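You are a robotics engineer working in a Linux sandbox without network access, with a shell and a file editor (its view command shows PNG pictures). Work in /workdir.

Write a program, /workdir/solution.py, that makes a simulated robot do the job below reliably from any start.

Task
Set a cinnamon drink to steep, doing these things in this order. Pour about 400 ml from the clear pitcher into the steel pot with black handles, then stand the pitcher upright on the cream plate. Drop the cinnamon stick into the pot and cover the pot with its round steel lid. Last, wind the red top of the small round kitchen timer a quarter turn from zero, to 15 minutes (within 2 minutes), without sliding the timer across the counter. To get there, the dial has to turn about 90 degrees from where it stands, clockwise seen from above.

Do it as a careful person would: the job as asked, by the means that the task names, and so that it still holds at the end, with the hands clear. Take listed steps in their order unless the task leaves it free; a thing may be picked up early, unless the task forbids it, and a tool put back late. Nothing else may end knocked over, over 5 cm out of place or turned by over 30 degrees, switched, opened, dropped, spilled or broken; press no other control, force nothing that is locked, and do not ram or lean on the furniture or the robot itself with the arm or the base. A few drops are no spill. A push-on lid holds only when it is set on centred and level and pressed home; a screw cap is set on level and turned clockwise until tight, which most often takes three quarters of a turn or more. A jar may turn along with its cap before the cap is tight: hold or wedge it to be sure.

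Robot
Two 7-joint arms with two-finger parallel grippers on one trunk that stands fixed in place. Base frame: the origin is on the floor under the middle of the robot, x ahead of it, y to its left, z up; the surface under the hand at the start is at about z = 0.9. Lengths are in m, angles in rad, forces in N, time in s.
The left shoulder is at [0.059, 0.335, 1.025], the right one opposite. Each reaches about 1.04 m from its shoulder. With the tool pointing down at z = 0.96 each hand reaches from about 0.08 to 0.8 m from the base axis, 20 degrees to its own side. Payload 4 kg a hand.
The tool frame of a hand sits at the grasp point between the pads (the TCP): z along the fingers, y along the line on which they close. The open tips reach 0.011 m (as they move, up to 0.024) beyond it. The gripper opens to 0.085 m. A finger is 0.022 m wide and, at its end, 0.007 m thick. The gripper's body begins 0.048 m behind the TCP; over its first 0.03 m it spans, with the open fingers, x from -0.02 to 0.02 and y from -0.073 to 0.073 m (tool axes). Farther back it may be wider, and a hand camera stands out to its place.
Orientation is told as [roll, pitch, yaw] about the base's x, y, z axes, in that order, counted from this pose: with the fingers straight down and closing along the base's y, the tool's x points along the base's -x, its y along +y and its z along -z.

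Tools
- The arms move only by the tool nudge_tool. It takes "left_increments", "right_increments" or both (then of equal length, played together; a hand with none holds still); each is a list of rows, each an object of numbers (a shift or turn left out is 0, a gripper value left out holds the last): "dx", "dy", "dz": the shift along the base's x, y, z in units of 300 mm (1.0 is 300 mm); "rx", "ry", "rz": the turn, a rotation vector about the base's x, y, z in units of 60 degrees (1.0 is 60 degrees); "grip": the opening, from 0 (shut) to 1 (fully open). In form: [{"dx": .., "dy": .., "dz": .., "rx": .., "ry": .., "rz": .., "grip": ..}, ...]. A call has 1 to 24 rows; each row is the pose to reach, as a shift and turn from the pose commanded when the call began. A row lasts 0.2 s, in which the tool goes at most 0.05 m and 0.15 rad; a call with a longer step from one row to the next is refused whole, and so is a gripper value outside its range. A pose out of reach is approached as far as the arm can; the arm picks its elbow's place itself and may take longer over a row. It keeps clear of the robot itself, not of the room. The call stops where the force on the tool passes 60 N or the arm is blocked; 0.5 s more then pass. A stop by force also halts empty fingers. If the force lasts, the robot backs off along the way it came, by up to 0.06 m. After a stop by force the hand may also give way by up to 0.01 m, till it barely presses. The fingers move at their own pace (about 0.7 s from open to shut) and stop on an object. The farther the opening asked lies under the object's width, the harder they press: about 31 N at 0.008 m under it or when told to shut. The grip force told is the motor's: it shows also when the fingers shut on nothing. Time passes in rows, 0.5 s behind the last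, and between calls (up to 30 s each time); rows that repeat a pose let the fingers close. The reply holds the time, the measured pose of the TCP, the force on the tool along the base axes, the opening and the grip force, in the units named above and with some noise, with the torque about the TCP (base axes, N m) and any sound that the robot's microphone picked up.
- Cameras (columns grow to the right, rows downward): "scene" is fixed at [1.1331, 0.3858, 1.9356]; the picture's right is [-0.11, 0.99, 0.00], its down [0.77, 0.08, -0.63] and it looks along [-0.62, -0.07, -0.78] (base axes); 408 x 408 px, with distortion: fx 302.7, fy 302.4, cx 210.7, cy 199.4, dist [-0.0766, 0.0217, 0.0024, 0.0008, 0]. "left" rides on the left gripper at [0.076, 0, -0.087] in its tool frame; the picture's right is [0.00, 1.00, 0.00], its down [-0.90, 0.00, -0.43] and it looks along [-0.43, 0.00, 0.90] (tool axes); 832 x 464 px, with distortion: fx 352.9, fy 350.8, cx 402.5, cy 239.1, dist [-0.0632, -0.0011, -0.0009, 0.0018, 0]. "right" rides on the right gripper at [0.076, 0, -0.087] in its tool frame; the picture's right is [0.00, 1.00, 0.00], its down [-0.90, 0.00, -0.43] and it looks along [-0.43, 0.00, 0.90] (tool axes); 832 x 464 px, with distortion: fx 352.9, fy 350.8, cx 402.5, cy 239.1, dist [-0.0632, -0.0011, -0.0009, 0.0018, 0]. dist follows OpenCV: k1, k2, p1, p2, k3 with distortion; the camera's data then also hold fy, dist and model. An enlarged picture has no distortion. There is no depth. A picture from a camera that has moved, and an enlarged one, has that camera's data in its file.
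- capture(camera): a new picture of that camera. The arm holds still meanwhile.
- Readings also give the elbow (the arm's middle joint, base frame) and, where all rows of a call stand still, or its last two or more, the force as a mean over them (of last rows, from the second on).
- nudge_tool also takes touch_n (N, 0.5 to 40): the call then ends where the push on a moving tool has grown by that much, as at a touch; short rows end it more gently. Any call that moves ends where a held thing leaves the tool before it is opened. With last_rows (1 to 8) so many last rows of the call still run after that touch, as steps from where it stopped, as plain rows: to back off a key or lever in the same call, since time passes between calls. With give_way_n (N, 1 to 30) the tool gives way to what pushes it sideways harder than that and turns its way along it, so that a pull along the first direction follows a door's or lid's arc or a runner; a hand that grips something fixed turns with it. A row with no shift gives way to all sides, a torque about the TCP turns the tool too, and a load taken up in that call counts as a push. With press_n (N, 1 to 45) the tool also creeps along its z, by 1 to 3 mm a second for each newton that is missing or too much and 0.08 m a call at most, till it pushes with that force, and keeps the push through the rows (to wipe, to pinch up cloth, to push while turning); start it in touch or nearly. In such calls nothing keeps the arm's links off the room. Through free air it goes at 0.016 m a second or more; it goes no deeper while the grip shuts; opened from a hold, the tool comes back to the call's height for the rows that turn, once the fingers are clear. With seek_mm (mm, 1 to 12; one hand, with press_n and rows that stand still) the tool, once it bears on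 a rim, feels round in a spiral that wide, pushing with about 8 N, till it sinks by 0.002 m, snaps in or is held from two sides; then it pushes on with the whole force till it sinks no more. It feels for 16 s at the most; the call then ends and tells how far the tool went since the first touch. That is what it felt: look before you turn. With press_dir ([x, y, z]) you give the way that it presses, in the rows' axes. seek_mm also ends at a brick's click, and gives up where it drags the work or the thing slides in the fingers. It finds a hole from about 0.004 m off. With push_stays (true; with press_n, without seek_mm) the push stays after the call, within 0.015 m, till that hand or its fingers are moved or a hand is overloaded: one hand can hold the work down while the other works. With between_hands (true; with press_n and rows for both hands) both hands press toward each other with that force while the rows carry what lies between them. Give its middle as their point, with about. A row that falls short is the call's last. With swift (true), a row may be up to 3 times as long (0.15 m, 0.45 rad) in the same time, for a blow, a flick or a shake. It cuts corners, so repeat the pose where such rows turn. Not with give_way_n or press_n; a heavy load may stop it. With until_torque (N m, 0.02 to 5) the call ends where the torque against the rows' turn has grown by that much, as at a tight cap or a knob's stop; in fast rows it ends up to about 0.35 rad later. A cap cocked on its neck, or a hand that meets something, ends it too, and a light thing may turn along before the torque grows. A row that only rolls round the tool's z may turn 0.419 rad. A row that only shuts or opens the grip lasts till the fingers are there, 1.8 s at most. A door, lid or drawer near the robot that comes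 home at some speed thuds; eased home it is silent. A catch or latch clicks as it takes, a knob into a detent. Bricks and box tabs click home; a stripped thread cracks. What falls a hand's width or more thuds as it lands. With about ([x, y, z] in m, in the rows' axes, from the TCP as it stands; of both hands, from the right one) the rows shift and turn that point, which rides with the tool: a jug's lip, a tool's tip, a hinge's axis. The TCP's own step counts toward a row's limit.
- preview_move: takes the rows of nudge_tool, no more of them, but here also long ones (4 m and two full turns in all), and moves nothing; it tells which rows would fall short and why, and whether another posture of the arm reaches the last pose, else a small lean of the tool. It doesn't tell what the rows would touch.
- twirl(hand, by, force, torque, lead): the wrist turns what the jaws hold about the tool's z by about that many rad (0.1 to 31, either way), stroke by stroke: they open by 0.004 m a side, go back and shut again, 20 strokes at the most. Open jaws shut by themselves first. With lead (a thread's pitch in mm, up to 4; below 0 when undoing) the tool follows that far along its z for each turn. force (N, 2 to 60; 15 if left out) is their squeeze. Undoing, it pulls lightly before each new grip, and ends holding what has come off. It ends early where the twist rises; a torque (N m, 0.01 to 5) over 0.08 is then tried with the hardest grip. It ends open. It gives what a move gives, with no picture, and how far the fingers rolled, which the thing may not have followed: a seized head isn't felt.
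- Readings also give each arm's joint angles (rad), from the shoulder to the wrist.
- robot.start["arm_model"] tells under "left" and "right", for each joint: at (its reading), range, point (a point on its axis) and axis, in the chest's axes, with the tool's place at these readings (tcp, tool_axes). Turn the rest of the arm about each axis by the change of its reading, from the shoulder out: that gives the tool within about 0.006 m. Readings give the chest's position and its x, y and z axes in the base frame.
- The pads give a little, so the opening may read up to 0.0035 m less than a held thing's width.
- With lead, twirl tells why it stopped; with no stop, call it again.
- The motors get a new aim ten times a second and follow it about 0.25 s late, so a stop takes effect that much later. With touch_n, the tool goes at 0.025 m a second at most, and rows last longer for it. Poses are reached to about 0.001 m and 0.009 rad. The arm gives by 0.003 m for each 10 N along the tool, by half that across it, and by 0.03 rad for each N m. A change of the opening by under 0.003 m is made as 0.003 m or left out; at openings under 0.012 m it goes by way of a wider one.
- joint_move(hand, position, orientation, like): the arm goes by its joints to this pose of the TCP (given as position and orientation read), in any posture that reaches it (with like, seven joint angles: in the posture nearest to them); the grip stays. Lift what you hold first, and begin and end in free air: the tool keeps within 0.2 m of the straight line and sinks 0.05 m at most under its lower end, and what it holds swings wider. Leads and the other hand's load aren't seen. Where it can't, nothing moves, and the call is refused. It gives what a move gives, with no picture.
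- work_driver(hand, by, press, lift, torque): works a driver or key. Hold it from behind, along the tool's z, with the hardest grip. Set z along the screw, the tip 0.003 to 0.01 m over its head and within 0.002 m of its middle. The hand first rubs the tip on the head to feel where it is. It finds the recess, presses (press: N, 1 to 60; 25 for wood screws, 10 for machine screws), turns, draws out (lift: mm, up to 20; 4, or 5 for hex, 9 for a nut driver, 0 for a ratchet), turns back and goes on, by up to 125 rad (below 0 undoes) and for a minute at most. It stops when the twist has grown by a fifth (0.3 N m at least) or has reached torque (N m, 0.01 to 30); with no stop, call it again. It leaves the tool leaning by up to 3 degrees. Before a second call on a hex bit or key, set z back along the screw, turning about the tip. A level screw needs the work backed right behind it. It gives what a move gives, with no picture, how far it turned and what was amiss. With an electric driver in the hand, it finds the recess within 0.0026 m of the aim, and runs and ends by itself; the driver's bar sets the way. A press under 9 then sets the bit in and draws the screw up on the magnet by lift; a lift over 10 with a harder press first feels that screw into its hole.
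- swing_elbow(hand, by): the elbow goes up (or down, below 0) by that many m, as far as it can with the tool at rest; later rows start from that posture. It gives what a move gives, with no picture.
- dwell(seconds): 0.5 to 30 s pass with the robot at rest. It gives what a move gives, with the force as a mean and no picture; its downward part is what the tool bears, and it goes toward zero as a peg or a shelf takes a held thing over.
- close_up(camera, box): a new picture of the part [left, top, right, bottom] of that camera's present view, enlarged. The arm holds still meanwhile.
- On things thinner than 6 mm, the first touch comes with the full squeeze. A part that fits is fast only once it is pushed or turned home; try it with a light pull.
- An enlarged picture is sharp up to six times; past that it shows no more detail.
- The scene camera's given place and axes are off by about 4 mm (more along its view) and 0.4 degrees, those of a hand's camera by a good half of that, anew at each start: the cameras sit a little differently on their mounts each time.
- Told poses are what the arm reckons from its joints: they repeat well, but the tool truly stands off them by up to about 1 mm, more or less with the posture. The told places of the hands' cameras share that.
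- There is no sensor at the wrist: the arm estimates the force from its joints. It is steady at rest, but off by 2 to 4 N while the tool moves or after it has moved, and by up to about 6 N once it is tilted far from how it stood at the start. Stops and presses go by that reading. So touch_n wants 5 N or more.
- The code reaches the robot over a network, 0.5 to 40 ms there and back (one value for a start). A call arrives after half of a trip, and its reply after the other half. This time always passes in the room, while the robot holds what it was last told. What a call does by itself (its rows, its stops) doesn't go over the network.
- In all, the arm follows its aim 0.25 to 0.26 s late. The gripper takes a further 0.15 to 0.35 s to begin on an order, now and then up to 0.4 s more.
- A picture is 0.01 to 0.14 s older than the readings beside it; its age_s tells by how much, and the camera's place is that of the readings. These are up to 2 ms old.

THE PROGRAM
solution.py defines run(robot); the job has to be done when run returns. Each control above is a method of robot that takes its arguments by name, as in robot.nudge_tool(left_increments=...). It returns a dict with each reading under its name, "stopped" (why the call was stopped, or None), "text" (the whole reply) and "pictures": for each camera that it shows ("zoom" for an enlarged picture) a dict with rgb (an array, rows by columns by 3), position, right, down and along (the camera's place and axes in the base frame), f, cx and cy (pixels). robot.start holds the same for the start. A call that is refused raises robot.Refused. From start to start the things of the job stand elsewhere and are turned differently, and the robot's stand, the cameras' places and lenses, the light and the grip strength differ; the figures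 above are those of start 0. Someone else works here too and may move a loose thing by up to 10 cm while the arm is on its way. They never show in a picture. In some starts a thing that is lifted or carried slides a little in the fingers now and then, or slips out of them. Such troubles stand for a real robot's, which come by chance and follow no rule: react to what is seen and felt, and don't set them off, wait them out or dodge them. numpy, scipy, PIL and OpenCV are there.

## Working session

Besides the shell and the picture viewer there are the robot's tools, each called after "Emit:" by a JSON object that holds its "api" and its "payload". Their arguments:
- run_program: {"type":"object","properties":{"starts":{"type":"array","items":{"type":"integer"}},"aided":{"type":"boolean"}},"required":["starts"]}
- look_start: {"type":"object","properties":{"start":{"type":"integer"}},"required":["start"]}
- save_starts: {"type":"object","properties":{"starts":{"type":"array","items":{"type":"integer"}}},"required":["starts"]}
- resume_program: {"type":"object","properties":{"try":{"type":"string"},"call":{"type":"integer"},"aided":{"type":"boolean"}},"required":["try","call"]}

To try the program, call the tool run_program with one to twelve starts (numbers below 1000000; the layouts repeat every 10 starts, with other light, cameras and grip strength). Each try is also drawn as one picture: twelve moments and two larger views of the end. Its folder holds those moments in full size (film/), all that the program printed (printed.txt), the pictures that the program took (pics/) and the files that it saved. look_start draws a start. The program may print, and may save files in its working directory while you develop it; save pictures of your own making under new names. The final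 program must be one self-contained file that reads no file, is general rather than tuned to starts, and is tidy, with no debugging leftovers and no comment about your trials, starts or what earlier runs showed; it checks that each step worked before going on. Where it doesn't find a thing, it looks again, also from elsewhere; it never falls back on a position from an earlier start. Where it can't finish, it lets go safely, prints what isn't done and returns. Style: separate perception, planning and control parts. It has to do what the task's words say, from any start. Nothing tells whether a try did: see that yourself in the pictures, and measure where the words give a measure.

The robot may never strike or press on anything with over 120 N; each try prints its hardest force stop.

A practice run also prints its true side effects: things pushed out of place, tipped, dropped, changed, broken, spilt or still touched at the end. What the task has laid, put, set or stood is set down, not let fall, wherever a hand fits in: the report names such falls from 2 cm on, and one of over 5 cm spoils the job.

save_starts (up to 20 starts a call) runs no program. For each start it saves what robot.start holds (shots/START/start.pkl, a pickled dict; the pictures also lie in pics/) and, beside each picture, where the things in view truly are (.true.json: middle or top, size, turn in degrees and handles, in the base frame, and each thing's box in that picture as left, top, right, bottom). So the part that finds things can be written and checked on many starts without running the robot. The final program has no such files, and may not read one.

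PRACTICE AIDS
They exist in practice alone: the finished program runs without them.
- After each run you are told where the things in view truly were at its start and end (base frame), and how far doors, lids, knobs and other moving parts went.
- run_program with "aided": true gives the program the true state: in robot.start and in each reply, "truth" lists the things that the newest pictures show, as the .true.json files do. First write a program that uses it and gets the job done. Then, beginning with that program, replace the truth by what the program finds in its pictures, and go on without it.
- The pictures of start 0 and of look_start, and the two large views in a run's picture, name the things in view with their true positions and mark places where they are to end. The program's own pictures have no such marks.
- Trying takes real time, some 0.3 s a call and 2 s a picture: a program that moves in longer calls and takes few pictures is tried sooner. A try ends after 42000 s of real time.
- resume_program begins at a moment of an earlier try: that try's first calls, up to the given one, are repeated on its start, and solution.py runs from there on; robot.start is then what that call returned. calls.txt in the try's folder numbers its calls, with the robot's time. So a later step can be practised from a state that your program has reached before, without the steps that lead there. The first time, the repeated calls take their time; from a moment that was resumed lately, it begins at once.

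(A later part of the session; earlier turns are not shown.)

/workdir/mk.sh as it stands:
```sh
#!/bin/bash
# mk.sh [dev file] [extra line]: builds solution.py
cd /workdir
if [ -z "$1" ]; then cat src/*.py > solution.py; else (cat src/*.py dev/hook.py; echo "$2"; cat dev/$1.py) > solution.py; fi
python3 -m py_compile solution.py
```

```bash
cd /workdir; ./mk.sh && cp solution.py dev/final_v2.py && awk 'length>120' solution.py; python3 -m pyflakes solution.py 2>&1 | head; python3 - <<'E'
import ast,re,collections
s=open('/workdir/solution.py').read(); t=ast.parse(s)
names=set()
for n in ast.walk(t):
    if isinstance(n,(ast.FunctionDef,ast.ClassDef)): names.add(n.name)
for n in t.body:
    if isinstance(n,ast.Assign):
        for x in ast.walk(n.targets[0]):
            if isinstance(x,ast.Name): names.add(x.id)
    if isinstance(n,(ast.Import,ast.ImportFrom)):
        for a in n.names: names.add(a.asname or a.name)
print([n for n in names if len(re.findall(r'\b'+n+r'\b',s))<2])
E
sed -n 110,570p src/20_perception.py
```

```text
python3.13: No module named pyflakes
['__len__', '__getitem__']
def tint(colours):
    """Red over green, green over blue and brightness, as logarithms: all 0 for the wood."""
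    red, green, blue = np.moveaxis(np.log(colours + 0.05), -1, 0)
    return np.stack([red - green, green - blue, green - np.log(1.05)], -1)


def likeness(colours, low, high):
    """From 1 for colours whose tint lies between the bounds down to 0 for those far outside."""
    tints = tint(colours)
    outside = np.maximum(low - tints, tints - high).clip(0) / (0.04, 0.04, 0.15)
    return np.exp(-0.5 * (outside ** 2).sum(-1))


def learn_wood(camera, views):
    """Take the usual colour of the counter in a camera's pictures as its colour of wood."""
    samples = []
    for view in views:
        colours, seen = view.at_points(grid((0.3, 0.75, -0.3, 0.85), COUNTER_Z, 0.01))
        samples.append(colours[seen] * camera.wood)
    samples = np.vstack(samples)
    camera.wood = np.median(samples[samples[:, 0] > 1.15 * samples[:, 1] + 4], axis=0)


# --- Outlines -------------------------------------------------------------------------

@dataclass(frozen=True)
class Look:
    """How a thing shows from above: its outline, the mix of colours that is higher inside
    the outline than outside, the least step in that mix, and the bounds of its tint."""
    outline: np.ndarray
    mix: tuple
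    step: float
    low: tuple
    high: tuple
    yaws: tuple = (0.0,)


ROUND = all_round(72)
BLUE, GREEN, RED, AMBER, DEEP_AMBER = (0, 0, 1), (0, 1, 0), (1, -1, 0), (0, 1, -0.4), (0, 1, -0.75)
LOOKS = {
    "pot": Look(ring(POT_RADIUS, POT_HEIGHT - 0.002, ROUND), BLUE, 0.25, (-0.3, -0.42, -0.5), (-0.1, 0.1, 0.7)),
    "plate": Look(ring(PLATE_RADIUS, PLATE_HEIGHT - 0.001, ROUND), BLUE, 0.4, (-0.23, -0.22, 0.4), (-0.15, -0.13, 1)),
    "lid": Look(ring(LID_RADIUS, LID_EDGE, ROUND), BLUE, 0.3, (-0.33, -0.48, -0.1), (-0.16, -0.27, 1.4)),
    "disc": Look(ring(0.059, 0.024, ROUND), BLUE, 0.4, (-0.28, -0.4, 0.2), (-0.12, -0.2, 1)),
    "timer": Look(np.vstack([ring(0.030, 0.0495, ROUND), ring(0.0278, 0.058, ROUND), ring(0.0225, 0.062, ROUND)]),
                  RED, 0.4, (0.55, -0.6, -1.6), (2.2, 0.3, 0.4)),
    "stick": Look(box_corners((-0.04, 0.04), (-0.007, 0.007), (0.001, 0.009)),
                  RED, 0.1, (0.17, -0.15, -0.8), (0.45, 0.15, 0.15), tuple(all_round(32)[:16])),
}


# Points whose hull hides what lies behind a thing that is carried.
HULLS = {"pitcher": np.vstack([ring(PITCHER_RIM_RADIUS + 0.006, height, all_round(16)) for height in (0, 0.2)]),
         "lid": np.vstack([ring(LID_RADIUS + 0.005, height, all_round(24)) for height in (0, 0.014)]),
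         "stick": box_corners((-0.045, 0.045), (-0.01, 0.01), (0, STICK_HEIGHT))}


def drink_body(pitcher, level):
    """Points round the drink's surface, then round its floor, in a pitcher at a pose that may lean."""
    up = pitcher[2, :3]
    surface = level - ring(pitcher_radius(level) - PITCHER_WALL, 0, ROUND) @ up / up[2]
    return carry(pitcher, np.vstack([ring(pitcher_radius(height) - PITCHER_WALL, height, ROUND)
                                     for height in (surface.clip(PITCHER_FLOOR), PITCHER_FLOOR)]))


def drink_looks(level):
    """The drink in the upright pitcher: its surface, which shows amber or cream-white, and its
    whole body, which stands out better against the plate."""
    body = drink_body(np.eye(4), level)
    amber, white = ((-0.16, -0.06, 0.35), (-0.03, 0.25, 0.85)), ((-0.3, -0.38, 0.45), (-0.17, -0.2, 1))
    return [Look(body[:len(ROUND)], AMBER, 0.12, *amber), Look(body[:len(ROUND)], GREEN, 0.25, *white),
            Look(body, DEEP_AMBER, 0.12, *amber)]


def outline_samples(pixels, count):
    """Places evenly spread on the hull of pixels, as weights on them, and the outward normals."""
    first = cv2.convexHull(pixels.astype(np.float32), returnPoints=False)[:, 0]
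    second = np.roll(first, -1)
    sides = pixels[second] - pixels[first]
    lengths = np.linalg.norm(sides, axis=1) + 1e-9
    places = (np.arange(count) + 0.5) / count * lengths.sum()
    side = np.searchsorted(np.cumsum(lengths), places)
    rest = (np.cumsum(lengths)[side] - places) / lengths[side]
    weights = np.zeros((count, len(pixels)))
    weights[np.arange(count), first[side]] += rest
    weights[np.arange(count), second[side]] += 1 - rest
    normals = sides[side, ::-1] * (1, -1) / lengths[side, None]
    return weights, normals * np.sign(((weights @ pixels - pixels.mean(0)) * normals).sum(1, keepdims=True))


@dataclass
class Edges:
    """The edges that one view shows near one outline."""
    view: View
    part: int
    weights: np.ndarray
    normals: np.ndarray
    targets: np.ndarray
    strong: np.ndarray
    share: float

    def misses(self, outlines):
        pixels = self.view.project(self.weights @ outlines[self.part])[0]
        return ((pixels - self.targets) * self.normals).sum(1)

    def hits(self, outlines):
        allowed = max(1.2, 0.0015 / self.view.grain(outlines[self.part].mean(0)))
        return self.strong & (np.abs(self.misses(outlines)) < allowed)


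def find_edges(view, part, outline, look, reach):
    """Look across an outline, up to `reach` to either side, for the step that it should make."""
    count = 64
    pixels, depths = view.project(outline)
    if (depths > 0).mean() < 0.5:
        return None
    weights, normals = outline_samples(pixels, count)
    pixels, depths = view.project(weights @ outline)
    grain = view.grain(outline.mean(0))
    stride = max(0.5, 0.0002 / grain)
    steps = int(max(reach / grain, 2.5) / stride) + 3
    offsets = np.arange(-steps, steps + 1) * stride
    sideways = np.array([-1.5, 0, 1.5])[:, None, None, None] * 2 * stride * (normals[:, ::-1] * (1, -1))[:, None]
    lines = pixels[:, None] + offsets[:, None] * normals[:, None] + sideways
    colours, seen = view.at_pixels(lines.reshape(3 * count, -1, 2), np.tile(depths, 3)[:, None])
    profile = (colours @ look.mix).reshape(3, count, -1).mean(0)
    seen = seen.reshape(3, count, -1).all((0, 2))
    if seen.sum() < 6:
        return None
    drops = profile[:, :-4] + profile[:, 1:-3] - profile[:, 3:-1] - profile[:, 4:]
    offsets = offsets[2:-2]
    best = (np.sqrt(drops.clip(0)) * (1 - 0.4 * (offsets / offsets[-1]) ** 2))[:, 1:-1].argmax(1) + 1
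    before, peak, after = (drops[np.arange(count), best + k] for k in (-1, 0, 1))
    between = 0.5 * (before - after) / np.minimum(before - 2 * peak + after, -1e-6)
    targets = pixels + (offsets[best] + between.clip(-1, 1) * stride)[:, None] * normals
    strong = (peak > 0.5 * look.step) & (peak >= before) & (peak >= after)
    return Edges(view, part, weights[seen], normals[seen], targets[seen], strong[seen], seen.mean())


@dataclass
class Fit:
    """A model laid on pictures: its values, how much of its outline was in sight (1 for once
    all round) and the share of that which lies on edges."""
    values: np.ndarray
    sight: float
    support: float


def fit_outlines(views, model, looks, guess, slack, cameras=(), reaches=(0.01, 0.005, 0.003)):
    """Change the values of a model, which gives one outline for each look, till these lie on
    edges. The mounts of the given cameras are adjusted along with them."""
    guess, slack = np.array(guess, float), np.array(slack, float)
    unknowns = np.concatenate([np.zeros(len(guess)), *(camera.offsets for camera in cameras)])

    def outlines_for(unknowns):
        for camera, offsets in zip(cameras, unknowns[len(guess):].reshape(-1, 6)):
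            camera.seat(offsets)
        return model(guess + unknowns[:len(guess)] * slack)

    def residuals(unknowns, found):
        outlines = outlines_for(unknowns)
        return np.concatenate([*(edges.misses(outlines)[edges.strong] for edges in found), 2 * unknowns])

    for reach in reaches:
        found = [find_edges(view, part, outline, looks[part], reach)
                 for part, outline in enumerate(outlines_for(unknowns)) for view in views]
        found = [edges for edges in found if edges]
        if not found:
            return Fit(guess, 0.0, 0.0)
        unknowns = least_squares(residuals, unknowns, args=(found,), loss="cauchy",
                                 f_scale=max(0.7, 200 * reach), max_nfev=8).x
    outlines = outlines_for(unknowns)
    hits = np.concatenate([edges.hits(outlines) for edges in found])
    sight = sum(edges.share for edges in found) / len(looks)
    return Fit(guess + unknowns[:len(guess)] * slack, sight, hits.mean())


def likely_places(views, look, area, foot, count=3):
    """The places on a level where edges and tint agree best with a look, with their scores."""
    points = grid(area, foot + look.outline[:, 2].mean())
    slopes, alike, sight = np.zeros((2, *points.shape[:2])), 0.0, 0.0
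    for view in views:
        colours, seen = view.at_points(points)
        seen = cv2.erode(seen.astype(np.uint8), np.ones((3, 3)))
        slope = np.array(np.gradient(cv2.GaussianBlur(colours @ look.mix, (0, 0), 0.7)))
        slopes += seen * slope / np.hypot(np.hypot(*slope), 0.3 * look.step)
        alike, sight = alike + seen * likeness(colours, look.low, look.high), sight + seen
    half = int(np.linalg.norm(look.outline[:, :2], axis=1).max() / CELL) + 4

    def gather(image, kernel):
        return cv2.filter2D(image.astype(np.float32), -1, kernel.astype(np.float32),
                            borderType=cv2.BORDER_CONSTANT)

    scores = []
    for yaw in look.yaws:
        corners = (carry(turn(z=yaw), look.outline)[:, 1::-1] / CELL + half + 0.5) * 4 - 0.5
        shape = np.zeros((8 * half + 4,) * 2, np.float32)
        cv2.fillConvexPoly(shape, cv2.convexHull(corners.round().astype(np.int32)), 1)
        shape = cv2.GaussianBlur(cv2.resize(shape, (2 * half + 1,) * 2, interpolation=cv2.INTER_AREA), (0, 0), 0.6)
        inward = np.gradient(shape)
        rim, core = np.hypot(*inward), shape > 0.8
        edge = sum(map(gather, slopes, inward)) / (gather(sight, rim) + 0.15 * rim.sum())
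        scores.append(edge.clip(0) * gather(alike, core) / (gather(sight, core) + 0.15 * core.sum()))
    score, yaws = np.max(scores, 0), np.array(look.yaws)[np.argmax(scores, 0)]
    places = []
    for _ in range(count):
        best = np.unravel_index(score.argmax(), score.shape)
        places.append((score[best], Thing(*points[best][:2], foot, yaws[best])))
        score[np.linalg.norm(points - points[best], axis=-1) < 0.03] = 0
    return places


def refine(views, look, thing):
    """Fit a thing that stands level to the pictures; gives it with its fit."""
    def model(values):
        return [carry(Thing(values[0], values[1], thing.z, values[2]).pose, look.outline)]

    yaw_slack = 0.3 if len(look.yaws) > 1 else 1e-6
    fit = fit_outlines(views, model, [look], [thing.x, thing.y, thing.yaw], (0.02, 0.02, yaw_slack))
    return Thing(fit.values[0], fit.values[1], thing.z, fit.values[2]), fit


def calibrate(views, cameras, things):
    """Adjust the cameras' mounts so that all pictures agree on where these things stand."""
    def model(values):
        return [carry(Thing(x, y, thing.z, thing.yaw).pose, LOOKS[name].outline)
                for (name, thing), (x, y) in zip(things.items(), values.reshape(-1, 2))]

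    if things:
        guess = np.concatenate([thing.xy for thing in things.values()])
        fit_outlines(views, model, [LOOKS[name] for name in things], guess, np.full(len(guess), 0.02),
                     cameras, (0.014, 0.006, 0.003))


def is_there(views, look, thing):
    """Whether most views that have the place in sight show the thing there. Each view is judged
    by itself, and only across its line of sight, as the cameras may disagree by some millimetres."""
    ayes, sight = 0.0, 0.0
    for view in views:
        own, fit = refine([view], look, thing)
        if fit.sight > 0.3:
            ray = thing.pose[:3, 3] + look.outline.mean(0) - view.eye
            off = np.linalg.norm(np.cross([*own.xy - thing.xy, 0], ray)) / np.linalg.norm(ray)
            sight += fit.sight
            ayes += fit.sight * (fit.support > 0.52 and off < 0.007)
    return ayes > 0.45 * sight


def find(views, look, area, foot=COUNTER_Z):
    """The thing with this look in an area, or None if the pictures don't show it for sure."""
    for score, thing in likely_places(views, look, area, foot):
        if score < 0.15:
            break
        for _ in range(2):
            thing, fit = refine(views, look, thing)
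        if fit.sight > 0.3 and (fit.support > 0.45 or is_there(views, look, thing)):
            return thing
    return None


def track(views, looks, thing):
    """A thing with one of these looks where it was last seen or a short way from there, or None."""
    for look in looks:
        again = refine(views, look, thing)[0]
        if is_there(views, look, again):
            return again
    near = around(thing, 0.15 + np.abs(looks[0].outline[:, :2]).max())
    return first_of(find(views, look, near, thing.z) for look in looks)


def find_pitcher(views):
    """The upright pitcher and the level of its drink; both are None if the pictures don't show it."""
    def model(kind, values):
        return [drink_looks(values[2])[kind].outline + (values[0], values[1], COUNTER_Z)]

    levels = np.arange(0.05, 0.19, 0.01)
    for kind, looks in enumerate(zip(*map(drink_looks, levels))):
        guesses = [(*likely_places(views, look, SEARCH_AREA, COUNTER_Z, 1)[0], look, level)
                   for look, level in zip(looks, levels)]
        score, place, look, level = max(guesses, key=lambda guess: guess[0])
        fit = fit_outlines(views, partial(model, kind), [look], [*place.xy, level], [0.02] * 3)
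        if score > 0.15 and fit.support > 0.35 and fit.sight > 2:
            return Thing(*fit.values[:2]), fit.values[2]
    return None, None


def fit_held_pitcher(views, tool, grip, levels, slides):
    """The grip by which the pitcher hangs and the level of its drink, from side views, or None.
    The search starts from each of the levels and of the slides in the fingers."""
    def pitcher(values):
        return tool @ shift(*values[:3]) @ turn(*values[3:5]) @ inverse(grip)

    for mix, step in ((DEEP_AMBER, 0.12), (BLUE, 0.3)):
        look = Look(ring(0, 0, ROUND), mix, step, (), ())
        fits = [fit_outlines(views, lambda values: [drink_body(pitcher(values), values[5])], [look],
                             [0, 0, slide, 0, 0, level], [0.004, 0.004, 0.02, 0.06, 0.06, 0.04],
                             reaches=(0.02, 0.008, 0.004, 0.003)) for level in levels for slide in slides]
        fit = max(fits, key=lambda fit: fit.support)
        if fit.sight > 0.7 and fit.support > 0.4:
            return inverse(pitcher(fit.values)) @ tool, fit.values[5]
    return None


def fit_lid(views, lid):
    """A lid that may lie askew, and its slope as a vector downhill; both are None if it doesn't show."""
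    def model(values):
        return [carry(shift(*values[:3]) @ turn(-values[4], values[3]), look.outline)]

    look = LOOKS["lid"]
    (_, rough), = likely_places(views, look, around(lid, LID_RADIUS + 0.04), lid.z, 1)
    fit = fit_outlines(views, model, [look], [*rough.xy, lid.z, 0, 0], [0.02, 0.02, 0.01, 0.1, 0.1],
                       reaches=(0.008, 0.006, 0.004, 0.003))
    if fit.sight < 0.3 or fit.support < 0.6 or np.linalg.norm(fit.values[3:]) > 6 * DEG:
        return None, None
    return Thing(*fit.values[:3]), fit.values[3:]


def stick_in_pot(view, pot):
    """Whether something redder than the rest, and large enough for the stick, lies in the pot."""
    points = grid(around(pot, POT_RADIUS), pot.z + 0.018, 0.002)
    colours, seen = view.at_points(points)
    at_rim = view.eye + (points - view.eye) * (view.eye[2] - pot.z - POT_HEIGHT) / (view.eye[2] - points[..., 2:])
    for places in (points, at_rim):
        seen &= np.linalg.norm(places[..., :2] - pot.xy, axis=-1) < POT_RADIUS - 0.008
    redness = tint(colours)[seen, 0]
    area = seen.any() and (redness > np.median(redness) + 0.2).sum() * 0.002 ** 2
    return area > 0.07 * STICK_LENGTH * STICK_WIDTH


# --- The timer's scale ----------------------------------------------------------------

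def timer_band(view, timer, radius, heights, reach):
    """Bearings on the camera's side of the timer, and the colours and sight on a band there."""
    bearings = heading(view.eye[:2] - timer.xy) + np.arange(-reach, reach, 0.5 * DEG)
    points = ring(radius, np.linspace(*heights, 8)[:, None], bearings) + (timer.x, timer.y, timer.z)
    return bearings, *view.at_points(points)


def find_pointer(view, timer):
    """The bearing of the red pointer on the timer's base, or None if this view doesn't show it."""
    bearings, colours, seen = timer_band(view, timer, TIMER_RADIUS, (0.026, 0.031), 66 * DEG)
    redness = np.convolve((seen * tint(colours)[..., 0]).mean(0), np.ones(5) / 5, "same")
    streak = (redness - median_filter(redness, 41) - 0.25).clip(0)
    near = np.abs(np.arange(len(streak)) - streak.argmax()) < 10
    return float(np.average(bearings, weights=near * streak)) if streak.any() else None


def read_dial(view, timer, pointer, expected):
    """How far the dial stands from zero: numerals lie every 60 degrees, so the reading
    nearest to the expected one is given. None if no numeral shows."""
    bearings, colours, seen = timer_band(view, timer, TIMER_RADIUS - 0.001, (0.044, 0.048), 50 * DEG)
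    light = colours[..., 1]
    white = maximum_filter1d(np.median(light, axis=0), 51)
    ink = (seen * (light < 0.6 * white)).mean(0)
    phase = (ink * np.exp(6j * bearings)).sum()
    if abs(phase) < 3:
        return None
    return expected + wrap(6 * (pointer - expected) - np.angle(phase)) / 6


# --- Handles and surroundings ---------------------------------------------------------

def polyline(corners, count=24):
    places = np.linspace(0, len(corners) - 1, count)
    return np.transpose([np.interp(places, np.arange(len(corners)), axis) for axis in np.transpose(corners)])


POT_HANDLE = polyline([(0.11, -0.03, 0.09), (0.137, -0.025, 0.093), (0.137, 0.025, 0.093), (0.11, 0.03, 0.09)])
HANDLES = {
    "pitcher": (polyline([(0.06, 0, 0.169), (0.084, 0, 0.163), (0.085, 0, 0.11), (0.08, 0, 0.057),
                          (0.057, 0, 0.05)]), BLUE),
    "pot": (np.vstack([POT_HANDLE, -POT_HANDLE * (1, 1, -1)]), (-1, 0, 0)),
}


def handle_yaw(views, name, thing):
    """The yaw at which a thing's handle lies best on thin streaks of its colour."""
    line, mix = HANDLES[name]
    yaws = all_round(120)
    points = carry(shift(thing.x, thing.y, thing.z) @ turn(z=yaws), line)
    total, sight = np.zeros(len(yaws)), np.zeros(len(yaws))
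    for view in views:
        width = int(0.01 / view.grain(points.mean((0, 1)))) * 2 + 3
        streaks = cv2.morphologyEx((view.rgb / view.camera.wood @ mix).astype(np.float32),
                                   cv2.MORPH_TOPHAT, np.ones((width, width)))
        pixels, depths = view.project(points)
        seen = view.at_pixels(pixels, depths)[1]
        total += (seen * cv2.remap(streaks, pixels.astype(np.float32), None, cv2.INTER_LINEAR).clip(0, 0.5)).sum(1)
        sight += seen.sum(1)
    return yaws[(total / (sight + 0.5 * len(line))).argmax()]


def colour_map(views, points, low, high):
    """How well the pictures agree, on average, that these points have such a tint."""
    alike, sight = 0.0, 0.0
    for view in views:
        colours, seen = view.at_points(points)
        alike, sight = alike + seen * likeness(colours, low, high), sight + seen
    return alike / np.maximum(sight, 1)


def wood_map(views):
    return colour_map(views, grid(SEARCH_AREA, COUNTER_Z), (-0.07, -0.08, -0.9), (0.1, 0.15, 0.6))


def free_spots(wood, room, radius):
    """Places on the counter with bare wood, or only things that are known, all round them."""
    points = grid(SEARCH_AREA, COUNTER_Z)
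    counter = cv2.GaussianBlur(wood, (0, 0), 1.5) > 0.45
    for name, reach in (("pitcher", 0.1), ("lid", LID_RADIUS + 0.01), ("stick", 0.02)):
        counter |= np.linalg.norm(points[..., :2] - room.things[name].xy, axis=-1) < reach
    clear = cv2.distanceTransform(np.pad(counter, 1).astype(np.uint8), cv2.DIST_L2, 5)[1:-1, 1:-1] * CELL
    return points[::8, ::8][clear[::8, ::8] > radius]


def find_wall(wood):
    """How far the counter is surely free of the wall on the robot's left."""
    points = grid(SEARCH_AREA, COUNTER_Z)
    share, ys = wood[points[:, 0, 0] > 0.3].mean(0), points[0, :, 1]
    drop = np.convolve(share, [-1] * 5 + [0] + [1] * 5, "same") * (ys > 0.5)
    return ys[drop.argmax()] - 0.015


def find_crock(views):
    """The pale green utensil crock, if there is one near."""
    layers = [colour_map(views, grid(SEARCH_AREA, COUNTER_Z + height), (-0.6, -0.45, -0.7), (-0.35, -0.2, 0.9))
              for height in (0.02, 0.07, 0.12)]
    score = cv2.GaussianBlur(np.mean(layers, 0), (0, 0), 0.025 / CELL)
    best = np.unravel_index(score.argmax(), score.shape)
    return Thing(*grid(SEARCH_AREA, 0)[best][:2]) if score[best] > 0.3 else None


# --- The whole counter ----------------------------------------------------------------

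def read_room(views, cameras):
    """Learn the cameras from these views, and give the room that they show with the drink's level."""
    for camera in cameras:
        learn_wood(camera, [view for view in views if view.camera is camera])
    rough = {name: likely_places(views, LOOKS[name], SEARCH_AREA, COUNTER_Z, 1)[0]
             for name in ("plate", "lid", "disc", "timer", "stick")}
    calibrate(views, cameras, {name: thing for name, (score, thing) in rough.items() if score > 0.3})
    things = {name: find(views, look, SEARCH_AREA) for name, look in LOOKS.items()}
    things = {name: thing for name, thing in things.items() if thing}
    calibrate(views, cameras, things)
    things = {name: refine(views, LOOKS[name], thing)[0] for name, thing in things.items()}
    things["pitcher"], level = find_pitcher(views)
    things["crock"] = find_crock(views)
    room = Room({name: thing for name, thing in things.items() if thing})
    for name in ("pitcher", "pot", "plate", "stick", "lid", "timer"):
        if name not in room.things:
            raise Trouble(f"the {name} is nowhere to be seen")
    for name in HANDLES:
        things[name].yaw = handle_yaw(views, name, things[name])
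    wood = wood_map(views)
    room.wall_y, room.spots = find_wall(wood), free_spots(wood, room, 0.085)
    return room, level
```

```bash
cd /workdir && cat src/35_routes.py; nproc; free -g
```

```text
# --- Grips, and the legs that take things up and set them down -------------------------

HOVER = {"pitcher": 0.065, "stick": 0.055, "lid": 0.055, "timer": 0.035}
LIFT = 0.04
HANDY = np.array([0.42, 0.2])

# For each thing, the leans of the hand in degrees: each group is tried only if those before it fail.
LEANS = {"pitcher": [(0,), (-12, 12), (-24, 24)],
         "stick": [(0, -15, 15), (-30, 30, -45, 45)],
         "lid": [(0, -20, 20), (-35, 35), (-50, 50)]}
RIM_GRIP_DEPTH = 0.027
DROP_HEIGHT = 0.026


def rim_grip(around, side, lean):
    """The tool in the pitcher's frame, pinching the wall at an angle from the handle."""
    height = PITCHER_HEIGHT - RIM_GRIP_DEPTH
    wall = turn(z=around) @ shift(pitcher_radius(height) - PITCHER_WALL / 2, 0, height)
    return wall @ turn(z=side * np.pi / 2) @ DOWN @ turn(y=lean)


def knob_grip(around, lean):
    """The tool in the lid's frame, with the knob between the middles of the pads."""
    return turn(z=around) @ shift(z=KNOB_HEIGHT) @ DOWN @ turn(y=lean) @ shift(0.003, 0, -0.013)


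def stick_grip(around, lean):
    """The tool in the stick's frame, with the fingertips just off the counter."""
    lowest = FINGER_REACH * np.cos(lean) + 0.011 * np.abs(np.sin(lean))
    return turn(z=around) @ shift(-0.02 * np.sin(lean), 0, lowest + 0.002) @ DOWN @ turn(y=lean)


def add_grips(search, name, leans):
    """Branch into the grips on a thing, with the hand leaning by the given degrees."""
    search.branch(lean=np.array(leans) * DEG)
    search.charge(np.abs(search["lean"]))
    if name == "pitcher":
        search.branch(around=np.array([-110, -85, -60, -40, 40, 60, 85, 110]) * DEG, side=(-1, 1))
        search.note(grip=rim_grip(search["around"], search["side"], search["lean"]))
    elif name == "lid":
        search.branch(around=all_round(18))
        search.note(grip=knob_grip(search["around"], search["lean"]))
    else:
        search.branch(around=(0, np.pi))
        search.note(grip=stick_grip(search["around"], search["lean"]))


def add_back_off(search):
    """A short leg away from whatever the hand has met: upward, or back along the fingers."""
    here = search.chain.from_polar(search["keys"][0, 0])
    up = shift(z=0.06) @ here
    search.branch(goal_pose=[up] if search.load else [here @ shift(z=-0.07), search.chain.eased(up, 12 * DEG)])
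    search.go(search["goal_pose"], (*search.room.things, "counter"))


def add_approach(search, name):
    """Legs to the grip noted in the search, coming in along the fingers."""
    def hover():
        return search.room.things[name].pose @ search["grip"] @ shift(z=-HOVER[name])

    search.rule_out(hover())
    search.travel(hover())
    search.mark("over")
    search.go(search.room.things[name].pose @ search["grip"], (name, "counter"), 0.025)


def add_pick(search, name, leans):
    add_grips(search, name, leans)
    add_approach(search, name)
    search.hold(name, search["grip"])
    search.go(shift(z=LIFT) @ search.room.things[name].pose @ search["grip"], (*search.room.things, "counter"), 0.025)
    search.select(np.argsort(search["cost"])[:10])


def withdrawn(chain, poses, name, ease):
    """Where the open hand goes after it has let go of a thing."""
    return chain.eased(poses @ shift(z=-HOVER[name]), 1.5 * ease)


def seat(room, onto):
    """Where the pitcher's foot comes to lie on the plate, or the lid's on the pot."""
    thing = room.things[onto]
    return thing.x, thing.y, thing.z + (PLATE_FLOOR if onto == "plate" else POT_HEIGHT - LID_FLANGE)


def landing(room, name, pose):
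    """Where a thing is to be expected after it has left the hand at a pose."""
    thing = Thing(*pose[:2, 3], yaw=heading(pose[:, 0]))
    if name == "lid" and np.linalg.norm(thing.xy - room.things["pot"].xy) < POT_RADIUS:
        thing.z = seat(room, "pot")[2]
    return thing


def spare_spots(room):
    """Free places on the counter that both arms reach with ease."""
    return room.spots[np.argsort(np.linalg.norm(room.spots[:, :2] - HANDY, axis=1))[:120:2]]


def add_put(search, onto=None):
    """Legs that set the load down on a thing, or else on a spare spot, turned in whichever way suits."""
    name, chain = search.load, search.chain
    spots = [seat(search.room, onto)] if onto else spare_spots(search.room)

    def over():
        return chain.eased(shift(z=LIFT - 0.008) @ search["put"], search["ease"])

    def legs(search):
        search.travel(over())
        search.mark("there")
        for height in (0.008, -0.008):
            search.go(shift(z=height) @ search["put"], (onto, "counter"), 0.025)
        search.load = None
        search.go(withdrawn(chain, search["put"], name, search["ease"]), (name, onto, "counter"), 0.025)

    if not len(search):
        return
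    search.branch(spot=spots, put_yaw=all_round(18), ease=(0, 8 * DEG) if name == "pitcher" else (0,))
    search.charge(2 * search["ease"] + (0 if onto else 8 * np.linalg.norm(search["spot"][:, :2] - HANDY, axis=1)))
    search.note(put=shift(*search["spot"].T) @ turn(z=search["put_yaw"]) @ search["grip"])
    search.rule_out(search["put"], (onto, "counter"))
    search.rule_out(over())
    search.charge(0.1 * np.abs(chain.to_polar(search["put"])[:, 3] - search["keys"][:, -1, 3]))
    search.in_batches(legs)


def add_drop(search):
    """Legs that bring the stick low into the pot, where it is let go."""
    pot, chain = search.room.things["pot"], search.chain

    def over():
        return shift(z=POT_HEIGHT) @ search["drop"]

    def legs(search):
        search.travel(over())
        search.mark("there")
        search.go(search["drop"], comfort=0.03)

    if not len(search):
        return
    search.branch(twist=all_round(12), ease=np.array([0, 12, 24, 36]) * DEG, back=(0.0, 0.025))
    poses = shift(pot.x, pot.y) @ turn(z=search["twist"]) @ shift(-search["back"]) @ DOWN
    poses = chain.eased(poses, search["ease"])
    lowest = carry(poses @ inverse(search["grip"]), LOAD_BALLS["stick"][:, :3])[..., 2].min(1) - STICK_HEIGHT / 2
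    search.note(drop=shift(z=pot.z + DROP_HEIGHT - lowest) @ poses)
    search.charge(search["ease"] + 0.1 * np.abs(chain.to_polar(poses)[:, 3] - search["keys"][:, -1, 3]))
    search.rule_out(search["drop"])
    search.rule_out(over())
    search.in_batches(legs)


# --- Pouring ---------------------------------------------------------------------------

POT_CREST = np.vstack([ring(POT_RADIUS, POT_HEIGHT, all_round(48)),
                       *([[end * 0.143, across, 0.1] for across in (-0.03, 0, 0.03)] for end in (-1, 1))])
OVERHANG, POUR_GAP = 0.06, 0.009
WAIT_TILT, WAIT_RISE = 10 * DEG, 0.01
ROW_TIME = 0.2

# The flow over the lip in ml/s is this times the square of the drink's head in m.
WEIR = 1.05e6
# The held pitcher tilts a little farther than the hand. A leaning pinch is softer, and lets it
# hang back by a share of the lean.
SAG, LEAN_SHARE = 0.5 * DEG, 0.1


def pour_tilts(volume, amount):
    """The pitcher's tilt, row by row, that pours an amount in one full stream and cuts it off:
    a thin trickle splashes more."""
    table = np.arange(20, 89) * DEG
    kept = [volume_under(PITCHER_HEIGHT, tilt) for tilt in table]
    brink = tilt_that_keeps(volume)

    def tilts(peak):
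        wait = brink - WAIT_TILT
        return np.r_[wait + WAIT_TILT * np.array([0.1, 0.35, 0.65, 0.9]), np.linspace(brink, peak, 9)[1:],
                     [peak] * 4, peak + (wait - peak) * np.array([0.1, 0.3, 0.5, 0.68, 0.84, 0.95, 1])]

    def poured(peak):
        left, rows = volume, tilts(peak)
        for tilt in np.interp(np.arange(0, len(rows) - 1, 0.1), np.arange(len(rows)), rows):
            surface = 0.95e6 * np.pi * PITCHER_FOOT_RADIUS ** 2 / np.cos(min(tilt, 63 * DEG))
            head = max(left - np.interp(tilt, table, kept), 0) / surface
            left -= WEIR * head ** 2 * 0.1 * ROW_TIME
        return volume - left

    peaks = np.arange(brink, 95 * DEG, 1.5 * DEG)
    return tilts(np.interp(amount, [poured(peak) for peak in peaks], peaks))


def pour_pose(pot, grip, way, aside, tilt):
    """The tool's pose with the pitcher tilted toward `way`, its lip as low over the pot as can be."""
    spot = shift(pot.x, pot.y) @ turn(z=way) @ shift(OVERHANG - np.sqrt(POT_RADIUS ** 2 - aside ** 2), aside)
    ahead, across, height = np.moveaxis(carry(inverse(spot) @ pot.pose, POT_CREST), -1, 0)
    sine, cosine = np.sin(tilt)[..., None], np.cos(tilt)[..., None]
    bulge = PITCHER_RIM_RADIUS - np.sqrt((PITCHER_RIM_RADIUS ** 2 - across ** 2).clip(0))
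    over_pot = np.maximum(height + (POUR_GAP - bulge - ahead * cosine) / sine, pot.z + POT_HEIGHT + POUR_GAP)
    over_counter = COUNTER_Z + 2 * POUR_GAP + PITCHER_HEIGHT * cosine
    beneath = (ahead < 0) & (np.abs(across) < PITCHER_RIM_RADIUS)
    lip = shift(z=np.maximum(beneath * over_pot, over_counter).max(-1)) @ spot @ turn(y=tilt)
    lip_side = heading(-grip[..., :2, 3])
    return lip @ shift(-PITCHER_RIM_RADIUS, 0, -PITCHER_HEIGHT) @ turn(z=-lip_side) @ grip


def pour_poses(pot, route, tilts):
    """The tool's poses for a pour; while nothing flows, the pitcher keeps farther off the pot."""
    rise = WAIT_RISE * (1 - (tilts - tilts[-1]) / WAIT_TILT).clip(0)
    more = LEAN_SHARE * np.arccos(min(-route["grip"][2, 2], 1)) - SAG
    return shift(z=rise) @ pour_pose(pot, route["grip"], route["way"], route["aside"], tilts + more)


def add_pour(search, tilts):
    """Legs that bring the pitcher to the pot by way of a gate and tilt it as far as need be."""
    def pose(tilt, rise=0.0):
        return shift(z=rise) @ pour_pose(search.room.things["pot"], search["grip"], search["way"],
                                         search["aside"], tilt)

    def legs(search):
        search.branch(entry=[(-0.09, 0, 0.01), (-0.03, 0.12, 0.0), (-0.03, -0.12, 0.0), (0.03, 0, 0.04)])
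        facing = turn(z=search["way"])
        search.note(gate=facing @ shift(*search["entry"].T) @ inverse(facing) @ pose(first, WAIT_RISE))
        search.rule_out(search["gate"])
        search.travel(search["gate"])
        search.mark("there")
        search.go(pose(first, WAIT_RISE), comfort=0.025)
        for tilt in np.linspace(first, last, 4)[1:]:
            search.go(pose(tilt), ("pot", "counter"), 0.025)

    if not len(search):
        return
    first, last = tilts[-1], tilts.max() + DEG
    search.branch(way=all_round(72), aside=(-0.05, -0.03, 0.0, 0.03, 0.05))
    search.charge(500 * search["aside"] ** 2)
    search.rule_out(pose(first, WAIT_RISE), ("pot",))
    search.rule_out(pose(last), ("pot",))
    search.charge(30 * ((pose(last) @ inverse(search["grip"]))[:, 2, 3] - 1))
    search.charge(0.2 * np.abs(search.chain.to_polar(pose(first))[:, 3]))
    search.in_batches(legs, 100)


# --- The timer and the lookouts --------------------------------------------------------

def add_wind(search, angle):
    """Legs that set the fingertips on the dial's top and turn it clockwise by an angle."""
    search.branch(around=all_round(24))
    search.note(grip=turn(z=search["around"]) @ shift(z=TIMER_HEIGHT + FINGER_REACH) @ DOWN)
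    add_approach(search, "timer")
    for rise in (0, HOVER["timer"]):
        turned = search.room.things["timer"].pose @ turn(z=-angle) @ search["grip"]
        search.go(shift(z=rise) @ turned, ("timer", "counter"), 0.025)


def add_dial_look(search, bearings, costs):
    """Legs to a pose from which the camera sees the timer's side at one of the bearings."""
    timer = search.room.things["timer"]
    search.branch(bearing=bearings)
    search.charge(costs)
    search.travel(shift(timer.x, timer.y, timer.z) @ turn(z=search["bearing"]) @ shift(0.055, 0, 0.108) @ DOWN)


def lookout(chain, radius, bearing, height, twist, lean):
    """A tool pose over the counter, leaning back toward the shoulder; angles in degrees."""
    return chain.eased(chain.from_polar(np.array([radius, bearing * DEG, height, twist * DEG, 0, 0])), lean * DEG)


LOOKOUTS = {
    "right": [(0.45, 45, 1.27, 45, 15), (0.45, 25, 1.27, 0, 28), (0.45, 12, 1.27, -75, 12)],
    "left": [(0.45, 30, 1.28, 0, 40), (0.45, 27, 1.27, -70, 22), (0.42, -35, 1.27, 0, 25),
             (0.42, -10, 1.27, 75, 12)]}
MORE_LOOKOUTS = {
    "right": [(0.55, 50, 1.24, 0, 30), (0.33, 20, 1.22, 0, 5), (0.55, 5, 1.2, 30, 25)],
    "left": [(0.52, 45, 1.27, 0, 25), (0.3, -20, 1.27, 0, 5), (0.55, -15, 1.24, -20, 30)]}


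def aside_pose(chain, pose):
    """Where a loaded hand waits while the cameras look for something."""
    polar = chain.to_polar(pose)
    polar[0], polar[2] = 0.36, max(polar[2], 1.12)
    return chain.from_polar(polar)


def rest_pose(chain, side):
    """Where an arm waits, out of the other's way and with its camera on the counter."""
    if side == "right":
        return lookout(chain, 0.37, -5, 1.28, 52, 0) @ turn(y=62 * DEG)
    return lookout(chain, 0.42, 25, 1.28, 0, 30)


2
               total        used        free      shared  buff/cache   available
Mem:               3           0           3           0           0           3
Swap:              0           0           0
```

Emit:
{"api": "run_program", "payload": {"starts": [220,222,228,225]}}

```text
start 220: the program ran to its end; ended at 253 s after 151 calls; force stops 0; side effects: none; picture: runs/038_start220/film.png
truly, at the start (base frame, m): plastic pitcher middle [0.318, 0.234, 1.0], turned 180.0 degrees; steel pot middle [0.565, 0.729, 0.954], turned 164.0 degrees; plastic plate middle [0.603, 0.283, 0.909], turned -4.0 degrees; cinnamon stick middle [0.541, 0.087, 0.905], turned -7.0 degrees; steel pot lid middle [0.551, -0.123, 0.919], turned -175.0 degrees; dial middle [0.28, -0.058, 0.948], turned to 0.0 degrees (shut 0.0, open 355.0); kitchen timer middle [0.28, -0.058, 0.917], turned 164.0 degrees
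truly, at the end (base frame, m): plastic pitcher middle [0.614, 0.272, 1.005], turned 152.0 degrees; steel pot middle [0.567, 0.723, 0.954], turned 167.0 degrees; plastic plate middle [0.603, 0.283, 0.909], turned -4.0 degrees; steel pot lid middle [0.567, 0.725, 1.023], turned -98.0 degrees; dial middle [0.279, -0.058, 0.948], turned to 90.6 degrees (shut 0.0, open 355.0); kitchen timer middle [0.279, -0.058, 0.917], turned 163.0 degrees
truly, parts that move: dial turns from 0 (shut) to 355 (open) degrees: 0 at the start, 0 to 92.1 on the way, 90.6 at the end
Done: find the things
The pitcher has given about 405 ml
Done: pour the drink
Done: stand the pitcher on the plate
Done: drop the stick in
Trouble: the left arm stopped: stopped in row 13 (left hand): the held thing left the tool; the commanded pose is now the measured one
Done: cover the pot
Done: wind the timer

start 222: the program ran to its end; ended at 250 s after 150 calls; force stops 0; side effects: none; picture: runs/038_start222/film.png
truly, at the start (base frame, m): plastic pitcher middle [0.403, 0.119, 1.0], turned -119.0 degrees; steel pot middle [0.469, 0.651, 0.954], turned -82.0 degrees; plastic plate middle [0.67, 0.09, 0.909], turned 88.0 degrees; cinnamon stick middle [0.221, 0.221, 0.905], turned 23.0 degrees; steel pot lid middle [0.635, -0.263, 0.919], turned 118.0 degrees; dial middle [0.302, -0.327, 0.948], turned to 0.0 degrees (shut 0.0, open 355.0); kitchen timer middle [0.302, -0.327, 0.917], turned 85.0 degrees
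truly, at the end (base frame, m): plastic pitcher middle [0.668, 0.074, 1.005], turned 107.0 degrees; steel pot middle [0.473, 0.642, 0.954], turned -73.0 degrees; plastic plate middle [0.67, 0.09, 0.909], turned 88.0 degrees; steel pot lid middle [0.472, 0.643, 1.023], turned -162.0 degrees; dial middle [0.302, -0.327, 0.948], turned to 86.3 degrees (shut 0.0, open 355.0); kitchen timer middle [0.302, -0.327, 0.917], turned 85.0 degrees
truly, parts that move: dial turns from 0 (shut) to 355 (open) degrees: 0 at the start, 0 to 88.1 on the way, 86.3 at the end; front right burner knob turns from 0 (shut) to 160 (open) degrees: -0 at the start, -0 to -0 on the way, -0 at the end
Done: find the things
The pitcher has given about 401 ml
Done: pour the drink
Done: stand the pitcher on the plate
Done: drop the stick in
Done: cover the pot
Done: wind the timer

start 228: the program ran to its end; ended at 250 s after 162 calls; force stops 0; side effects: none; picture: runs/038_start228/film.png
truly, at the start (base frame, m): plastic pitcher middle [0.319, 0.21, 1.0], turned -81.0 degrees; steel pot middle [0.601, 0.777, 0.954], turned 139.0 degrees; plastic plate middle [0.538, 0.271, 0.909], turned -179.0 degrees; cinnamon stick middle [0.566, 0.053, 0.905], turned -128.0 degrees; steel pot lid middle [0.548, -0.245, 0.919], turned 15.0 degrees; dial middle [0.361, -0.206, 0.948], turned to 0.0 degrees (shut 0.0, open 355.0); kitchen timer middle [0.361, -0.206, 0.917], turned 170.0 degrees
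truly, at the end (base frame, m): plastic pitcher middle [0.527, 0.267, 1.005], turned 4.0 degrees; steel pot middle [0.601, 0.777, 0.954], turned 139.0 degrees; plastic plate middle [0.538, 0.271, 0.909], turned -179.0 degrees; steel pot lid middle [0.603, 0.777, 1.023], turned 96.0 degrees; dial middle [0.361, -0.206, 0.948], turned to 90.0 degrees (shut 0.0, open 355.0); kitchen timer middle [0.361, -0.206, 0.917], turned 170.0 degrees
truly, parts that move: dial turns from 0 (shut) to 355 (open) degrees: 0 at the start, 0 to 92 on the way, 90 at the end
Done: find the things
The pitcher has given about 337 ml
The pitcher has given about 498 ml
Done: pour the drink
Done: stand the pitcher on the plate
Done: drop the stick in
Done: cover the pot
Done: wind the timer

start 225: the program ran to its end; ended at 273 s after 163 calls; force stops 0; side effects: none; picture: runs/038_start225/film.png
truly, at the start (base frame, m): plastic pitcher middle [0.485, 0.336, 1.0], turned -91.0 degrees; steel pot middle [0.606, 0.673, 0.954], turned -115.0 degrees; plastic plate middle [0.746, 0.26, 0.909], turned 0.0 degrees; cinnamon stick middle [0.321, 0.125, 0.905], turned -64.0 degrees; steel pot lid middle [0.654, -0.199, 0.919], turned -167.0 degrees; dial middle [0.421, -0.109, 0.948], turned to 0.0 degrees (shut 0.0, open 355.0); kitchen timer middle [0.421, -0.109, 0.917], turned -99.0 degrees
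truly, at the end (base frame, m): plastic pitcher middle [0.755, 0.285, 1.005], turned -127.0 degrees; steel pot middle [0.606, 0.667, 0.954], turned -113.0 degrees; plastic plate middle [0.746, 0.26, 0.909], turned 0.0 degrees; steel pot lid middle [0.607, 0.669, 1.023], turned -88.0 degrees; dial middle [0.42, -0.11, 0.948], turned to 85.6 degrees (shut 0.0, open 355.0); kitchen timer middle [0.42, -0.11, 0.917], turned -100.0 degrees
truly, parts that move: dial turns from 0 (shut) to 355 (open) degrees: 0 at the start, 0 to 87.9 on the way, 85.6 at the end
Done: find the things
The pitcher has given about 379 ml
Done: pour the drink
Done: stand the pitcher on the plate
Done: drop the stick in
Done: cover the pot
Done: wind the timer
```

```bash
cd /workdir; ls runs/038_start228 runs/038_start228/pics | tr '\n' ' ' | cut -c1-3000; echo; cut -c1-150 runs/038_start228/calls.txt | sed -n 25,105p
```

```text
runs/038_start228: calls.txt film film.png pics printed.txt solution.py  runs/038_start228/pics: 000_left.json 000_left.png 000_right.json 000_right.png 000_scene.json 000_scene.png 009_right.json 009_right.png 011_right.json 011_right.png 014_right.json 014_right.png 019_right.json 019_right.png 021_left.json 021_left.png 024_left.json 024_left.png 026_left.json 026_left.png 029_left.json 029_left.png 031_left.json 031_left.png 032_scene.json 032_scene.png 035_right.json 035_right.png 036_right.json 036_right.png 037_zoom.json 037_zoom.png 039_right.json 039_right.png 040_right.json 040_right.png 041_zoom.json 041_zoom.png 046_left.json 046_left.png 047_right.json 047_right.png 048_zoom.json 048_zoom.png 049_scene.json 049_scene.png 050_zoom.json 050_zoom.png 056_right.json 056_right.png 057_zoom.json 057_zoom.png 058_scene.json 058_scene.png 059_zoom.json 059_zoom.png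 063_left.json 063_left.png 064_right.json 064_right.png 065_zoom.json 065_zoom.png 066_scene.json 066_scene.png 067_zoom.json 067_zoom.png 069_left.json 069_left.png 070_right.json 070_right.png 071_zoom.json 071_zoom.png 072_scene.json 072_scene.png 073_zoom.json 073_zoom.png 078_right.json 078_right.png 079_zoom.json 079_zoom.png 080_scene.json 080_scene.png 081_zoom.json 081_zoom.png 083_right.json 083_right.png 084_zoom.json 084_zoom.png 085_scene.json 085_scene.png 086_zoom.json 086_zoom.png 090_left.json 090_left.png 091_right.json 091_right.png 092_zoom.json 092_zoom.png 093_scene.json 093_scene.png 094_zoom.json 094_zoom.png 096_left.json 096_left.png 097_right.json 097_right.png 098_zoom.json 098_zoom.png 099_scene.json 099_scene.png 100_zoom.json 100_zoom.png 106_right.json 106_right.png 107_zoom.json 107_zoom.png 108_scene.json 108_scene.png 109_zoom.json 109_zoom.png 111_right.json 111_right.png 112_zoom.json 112_zoom.png 113_scene.json 113_scene.png 114_zoom.json 114_zoom.png 116_left.json 116_left.png 117_right.json 117_right.png 118_zoom.json 118_zoom.png 119_scene.json 119_scene.png 120_zoom.json 120_zoom.png 124_left.json 124_left.png 125_right.json 125_right.png 126_zoom.json 126_zoom.png 127_scene.json 127_scene.png 128_zoom.json 128_zoom.png 130_left.json 130_left.png 138_left.json 138_left.png 139_right.json 139_right.png 140_zoom.json 140_zoom.png 141_scene.json 141_scene.png 142_zoom.json 142_zoom.png 146_left.json 146_left.png 147_left.json 147_left.png 152_left.json 152_left.png 154_left.json 154_left.png 163_left.json 163_left.png 164_right.json 164_right.png 165_zoom.json 165_zoom.png 166_scene.json 166_scene.png 167_zoom.json 167_zoom.png 171_left.json 171_left.png 174_right.json 174_right.png 180_right.json 180_right.png 181_right.json 181_right.png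 182_zoom.json 182_zoom.png 

25 57.9 s capture
26 70.4 s nudge_tool
27 70.4 s capture
28 70.5 s capture
29 70.5 s close_up
30 74.2 s nudge_tool
31 74.2 s capture
32 74.2 s capture
33 74.3 s close_up
34 78.9 s nudge_tool
35 85.2 s nudge_tool
36 85.2 s capture
37 85.2 s capture
38 85.2 s close_up
39 85.3 s capture
40 85.3 s close_up
41 88.7 s nudge_tool
42 90.0 s nudge_tool
43 91.7 s nudge_tool
44 93.9 s nudge_tool
45 93.9 s capture
46 93.9 s close_up
47 94.0 s capture
48 94.0 s close_up
49 97.7 s nudge_tool
50 103.4 s nudge_tool
51 103.4 s capture
52 103.4 s capture
53 103.5 s close_up
54 103.5 s capture
55 103.5 s close_up
56 105.6 s nudge_tool
57 105.6 s capture
58 105.7 s capture
59 105.7 s close_up
60 105.7 s capture
61 105.8 s close_up
62 110.9 s nudge_tool
63 113.6 s nudge_tool
64 119.0 s nudge_tool
65 119.0 s capture
66 119.0 s close_up
67 119.1 s capture
68 119.1 s close_up
69 121.9 s nudge_tool
70 121.9 s capture
71 122.0 s close_up
72 122.0 s capture
73 122.0 s close_up
74 126.1 s nudge_tool
75 128.6 s nudge_tool
76 128.6 s capture
77 128.6 s capture
78 128.7 s close_up
79 128.7 s capture
80 128.7 s close_up
81 130.7 s nudge_tool
82 130.7 s capture
83 130.7 s capture
84 130.8 s close_up
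85 130.8 s capture
86 130.8 s close_up
87 136.0 s nudge_tool
88 137.9 s nudge_tool
89 143.7 s nudge_tool
90 145.1 s nudge_tool
91 145.2 s capture
92 145.2 s close_up
93 145.2 s capture
94 145.2 s close_up
95 146.8 s nudge_tool
96 146.8 s capture
97 146.8 s close_up
98 146.8 s capture
99 146.9 s close_up
100 148.1 s nudge_tool
101 148.1 s capture
102 148.2 s capture
103 148.2 s close_up
104 148.2 s capture
105 148.2 s close_up
```

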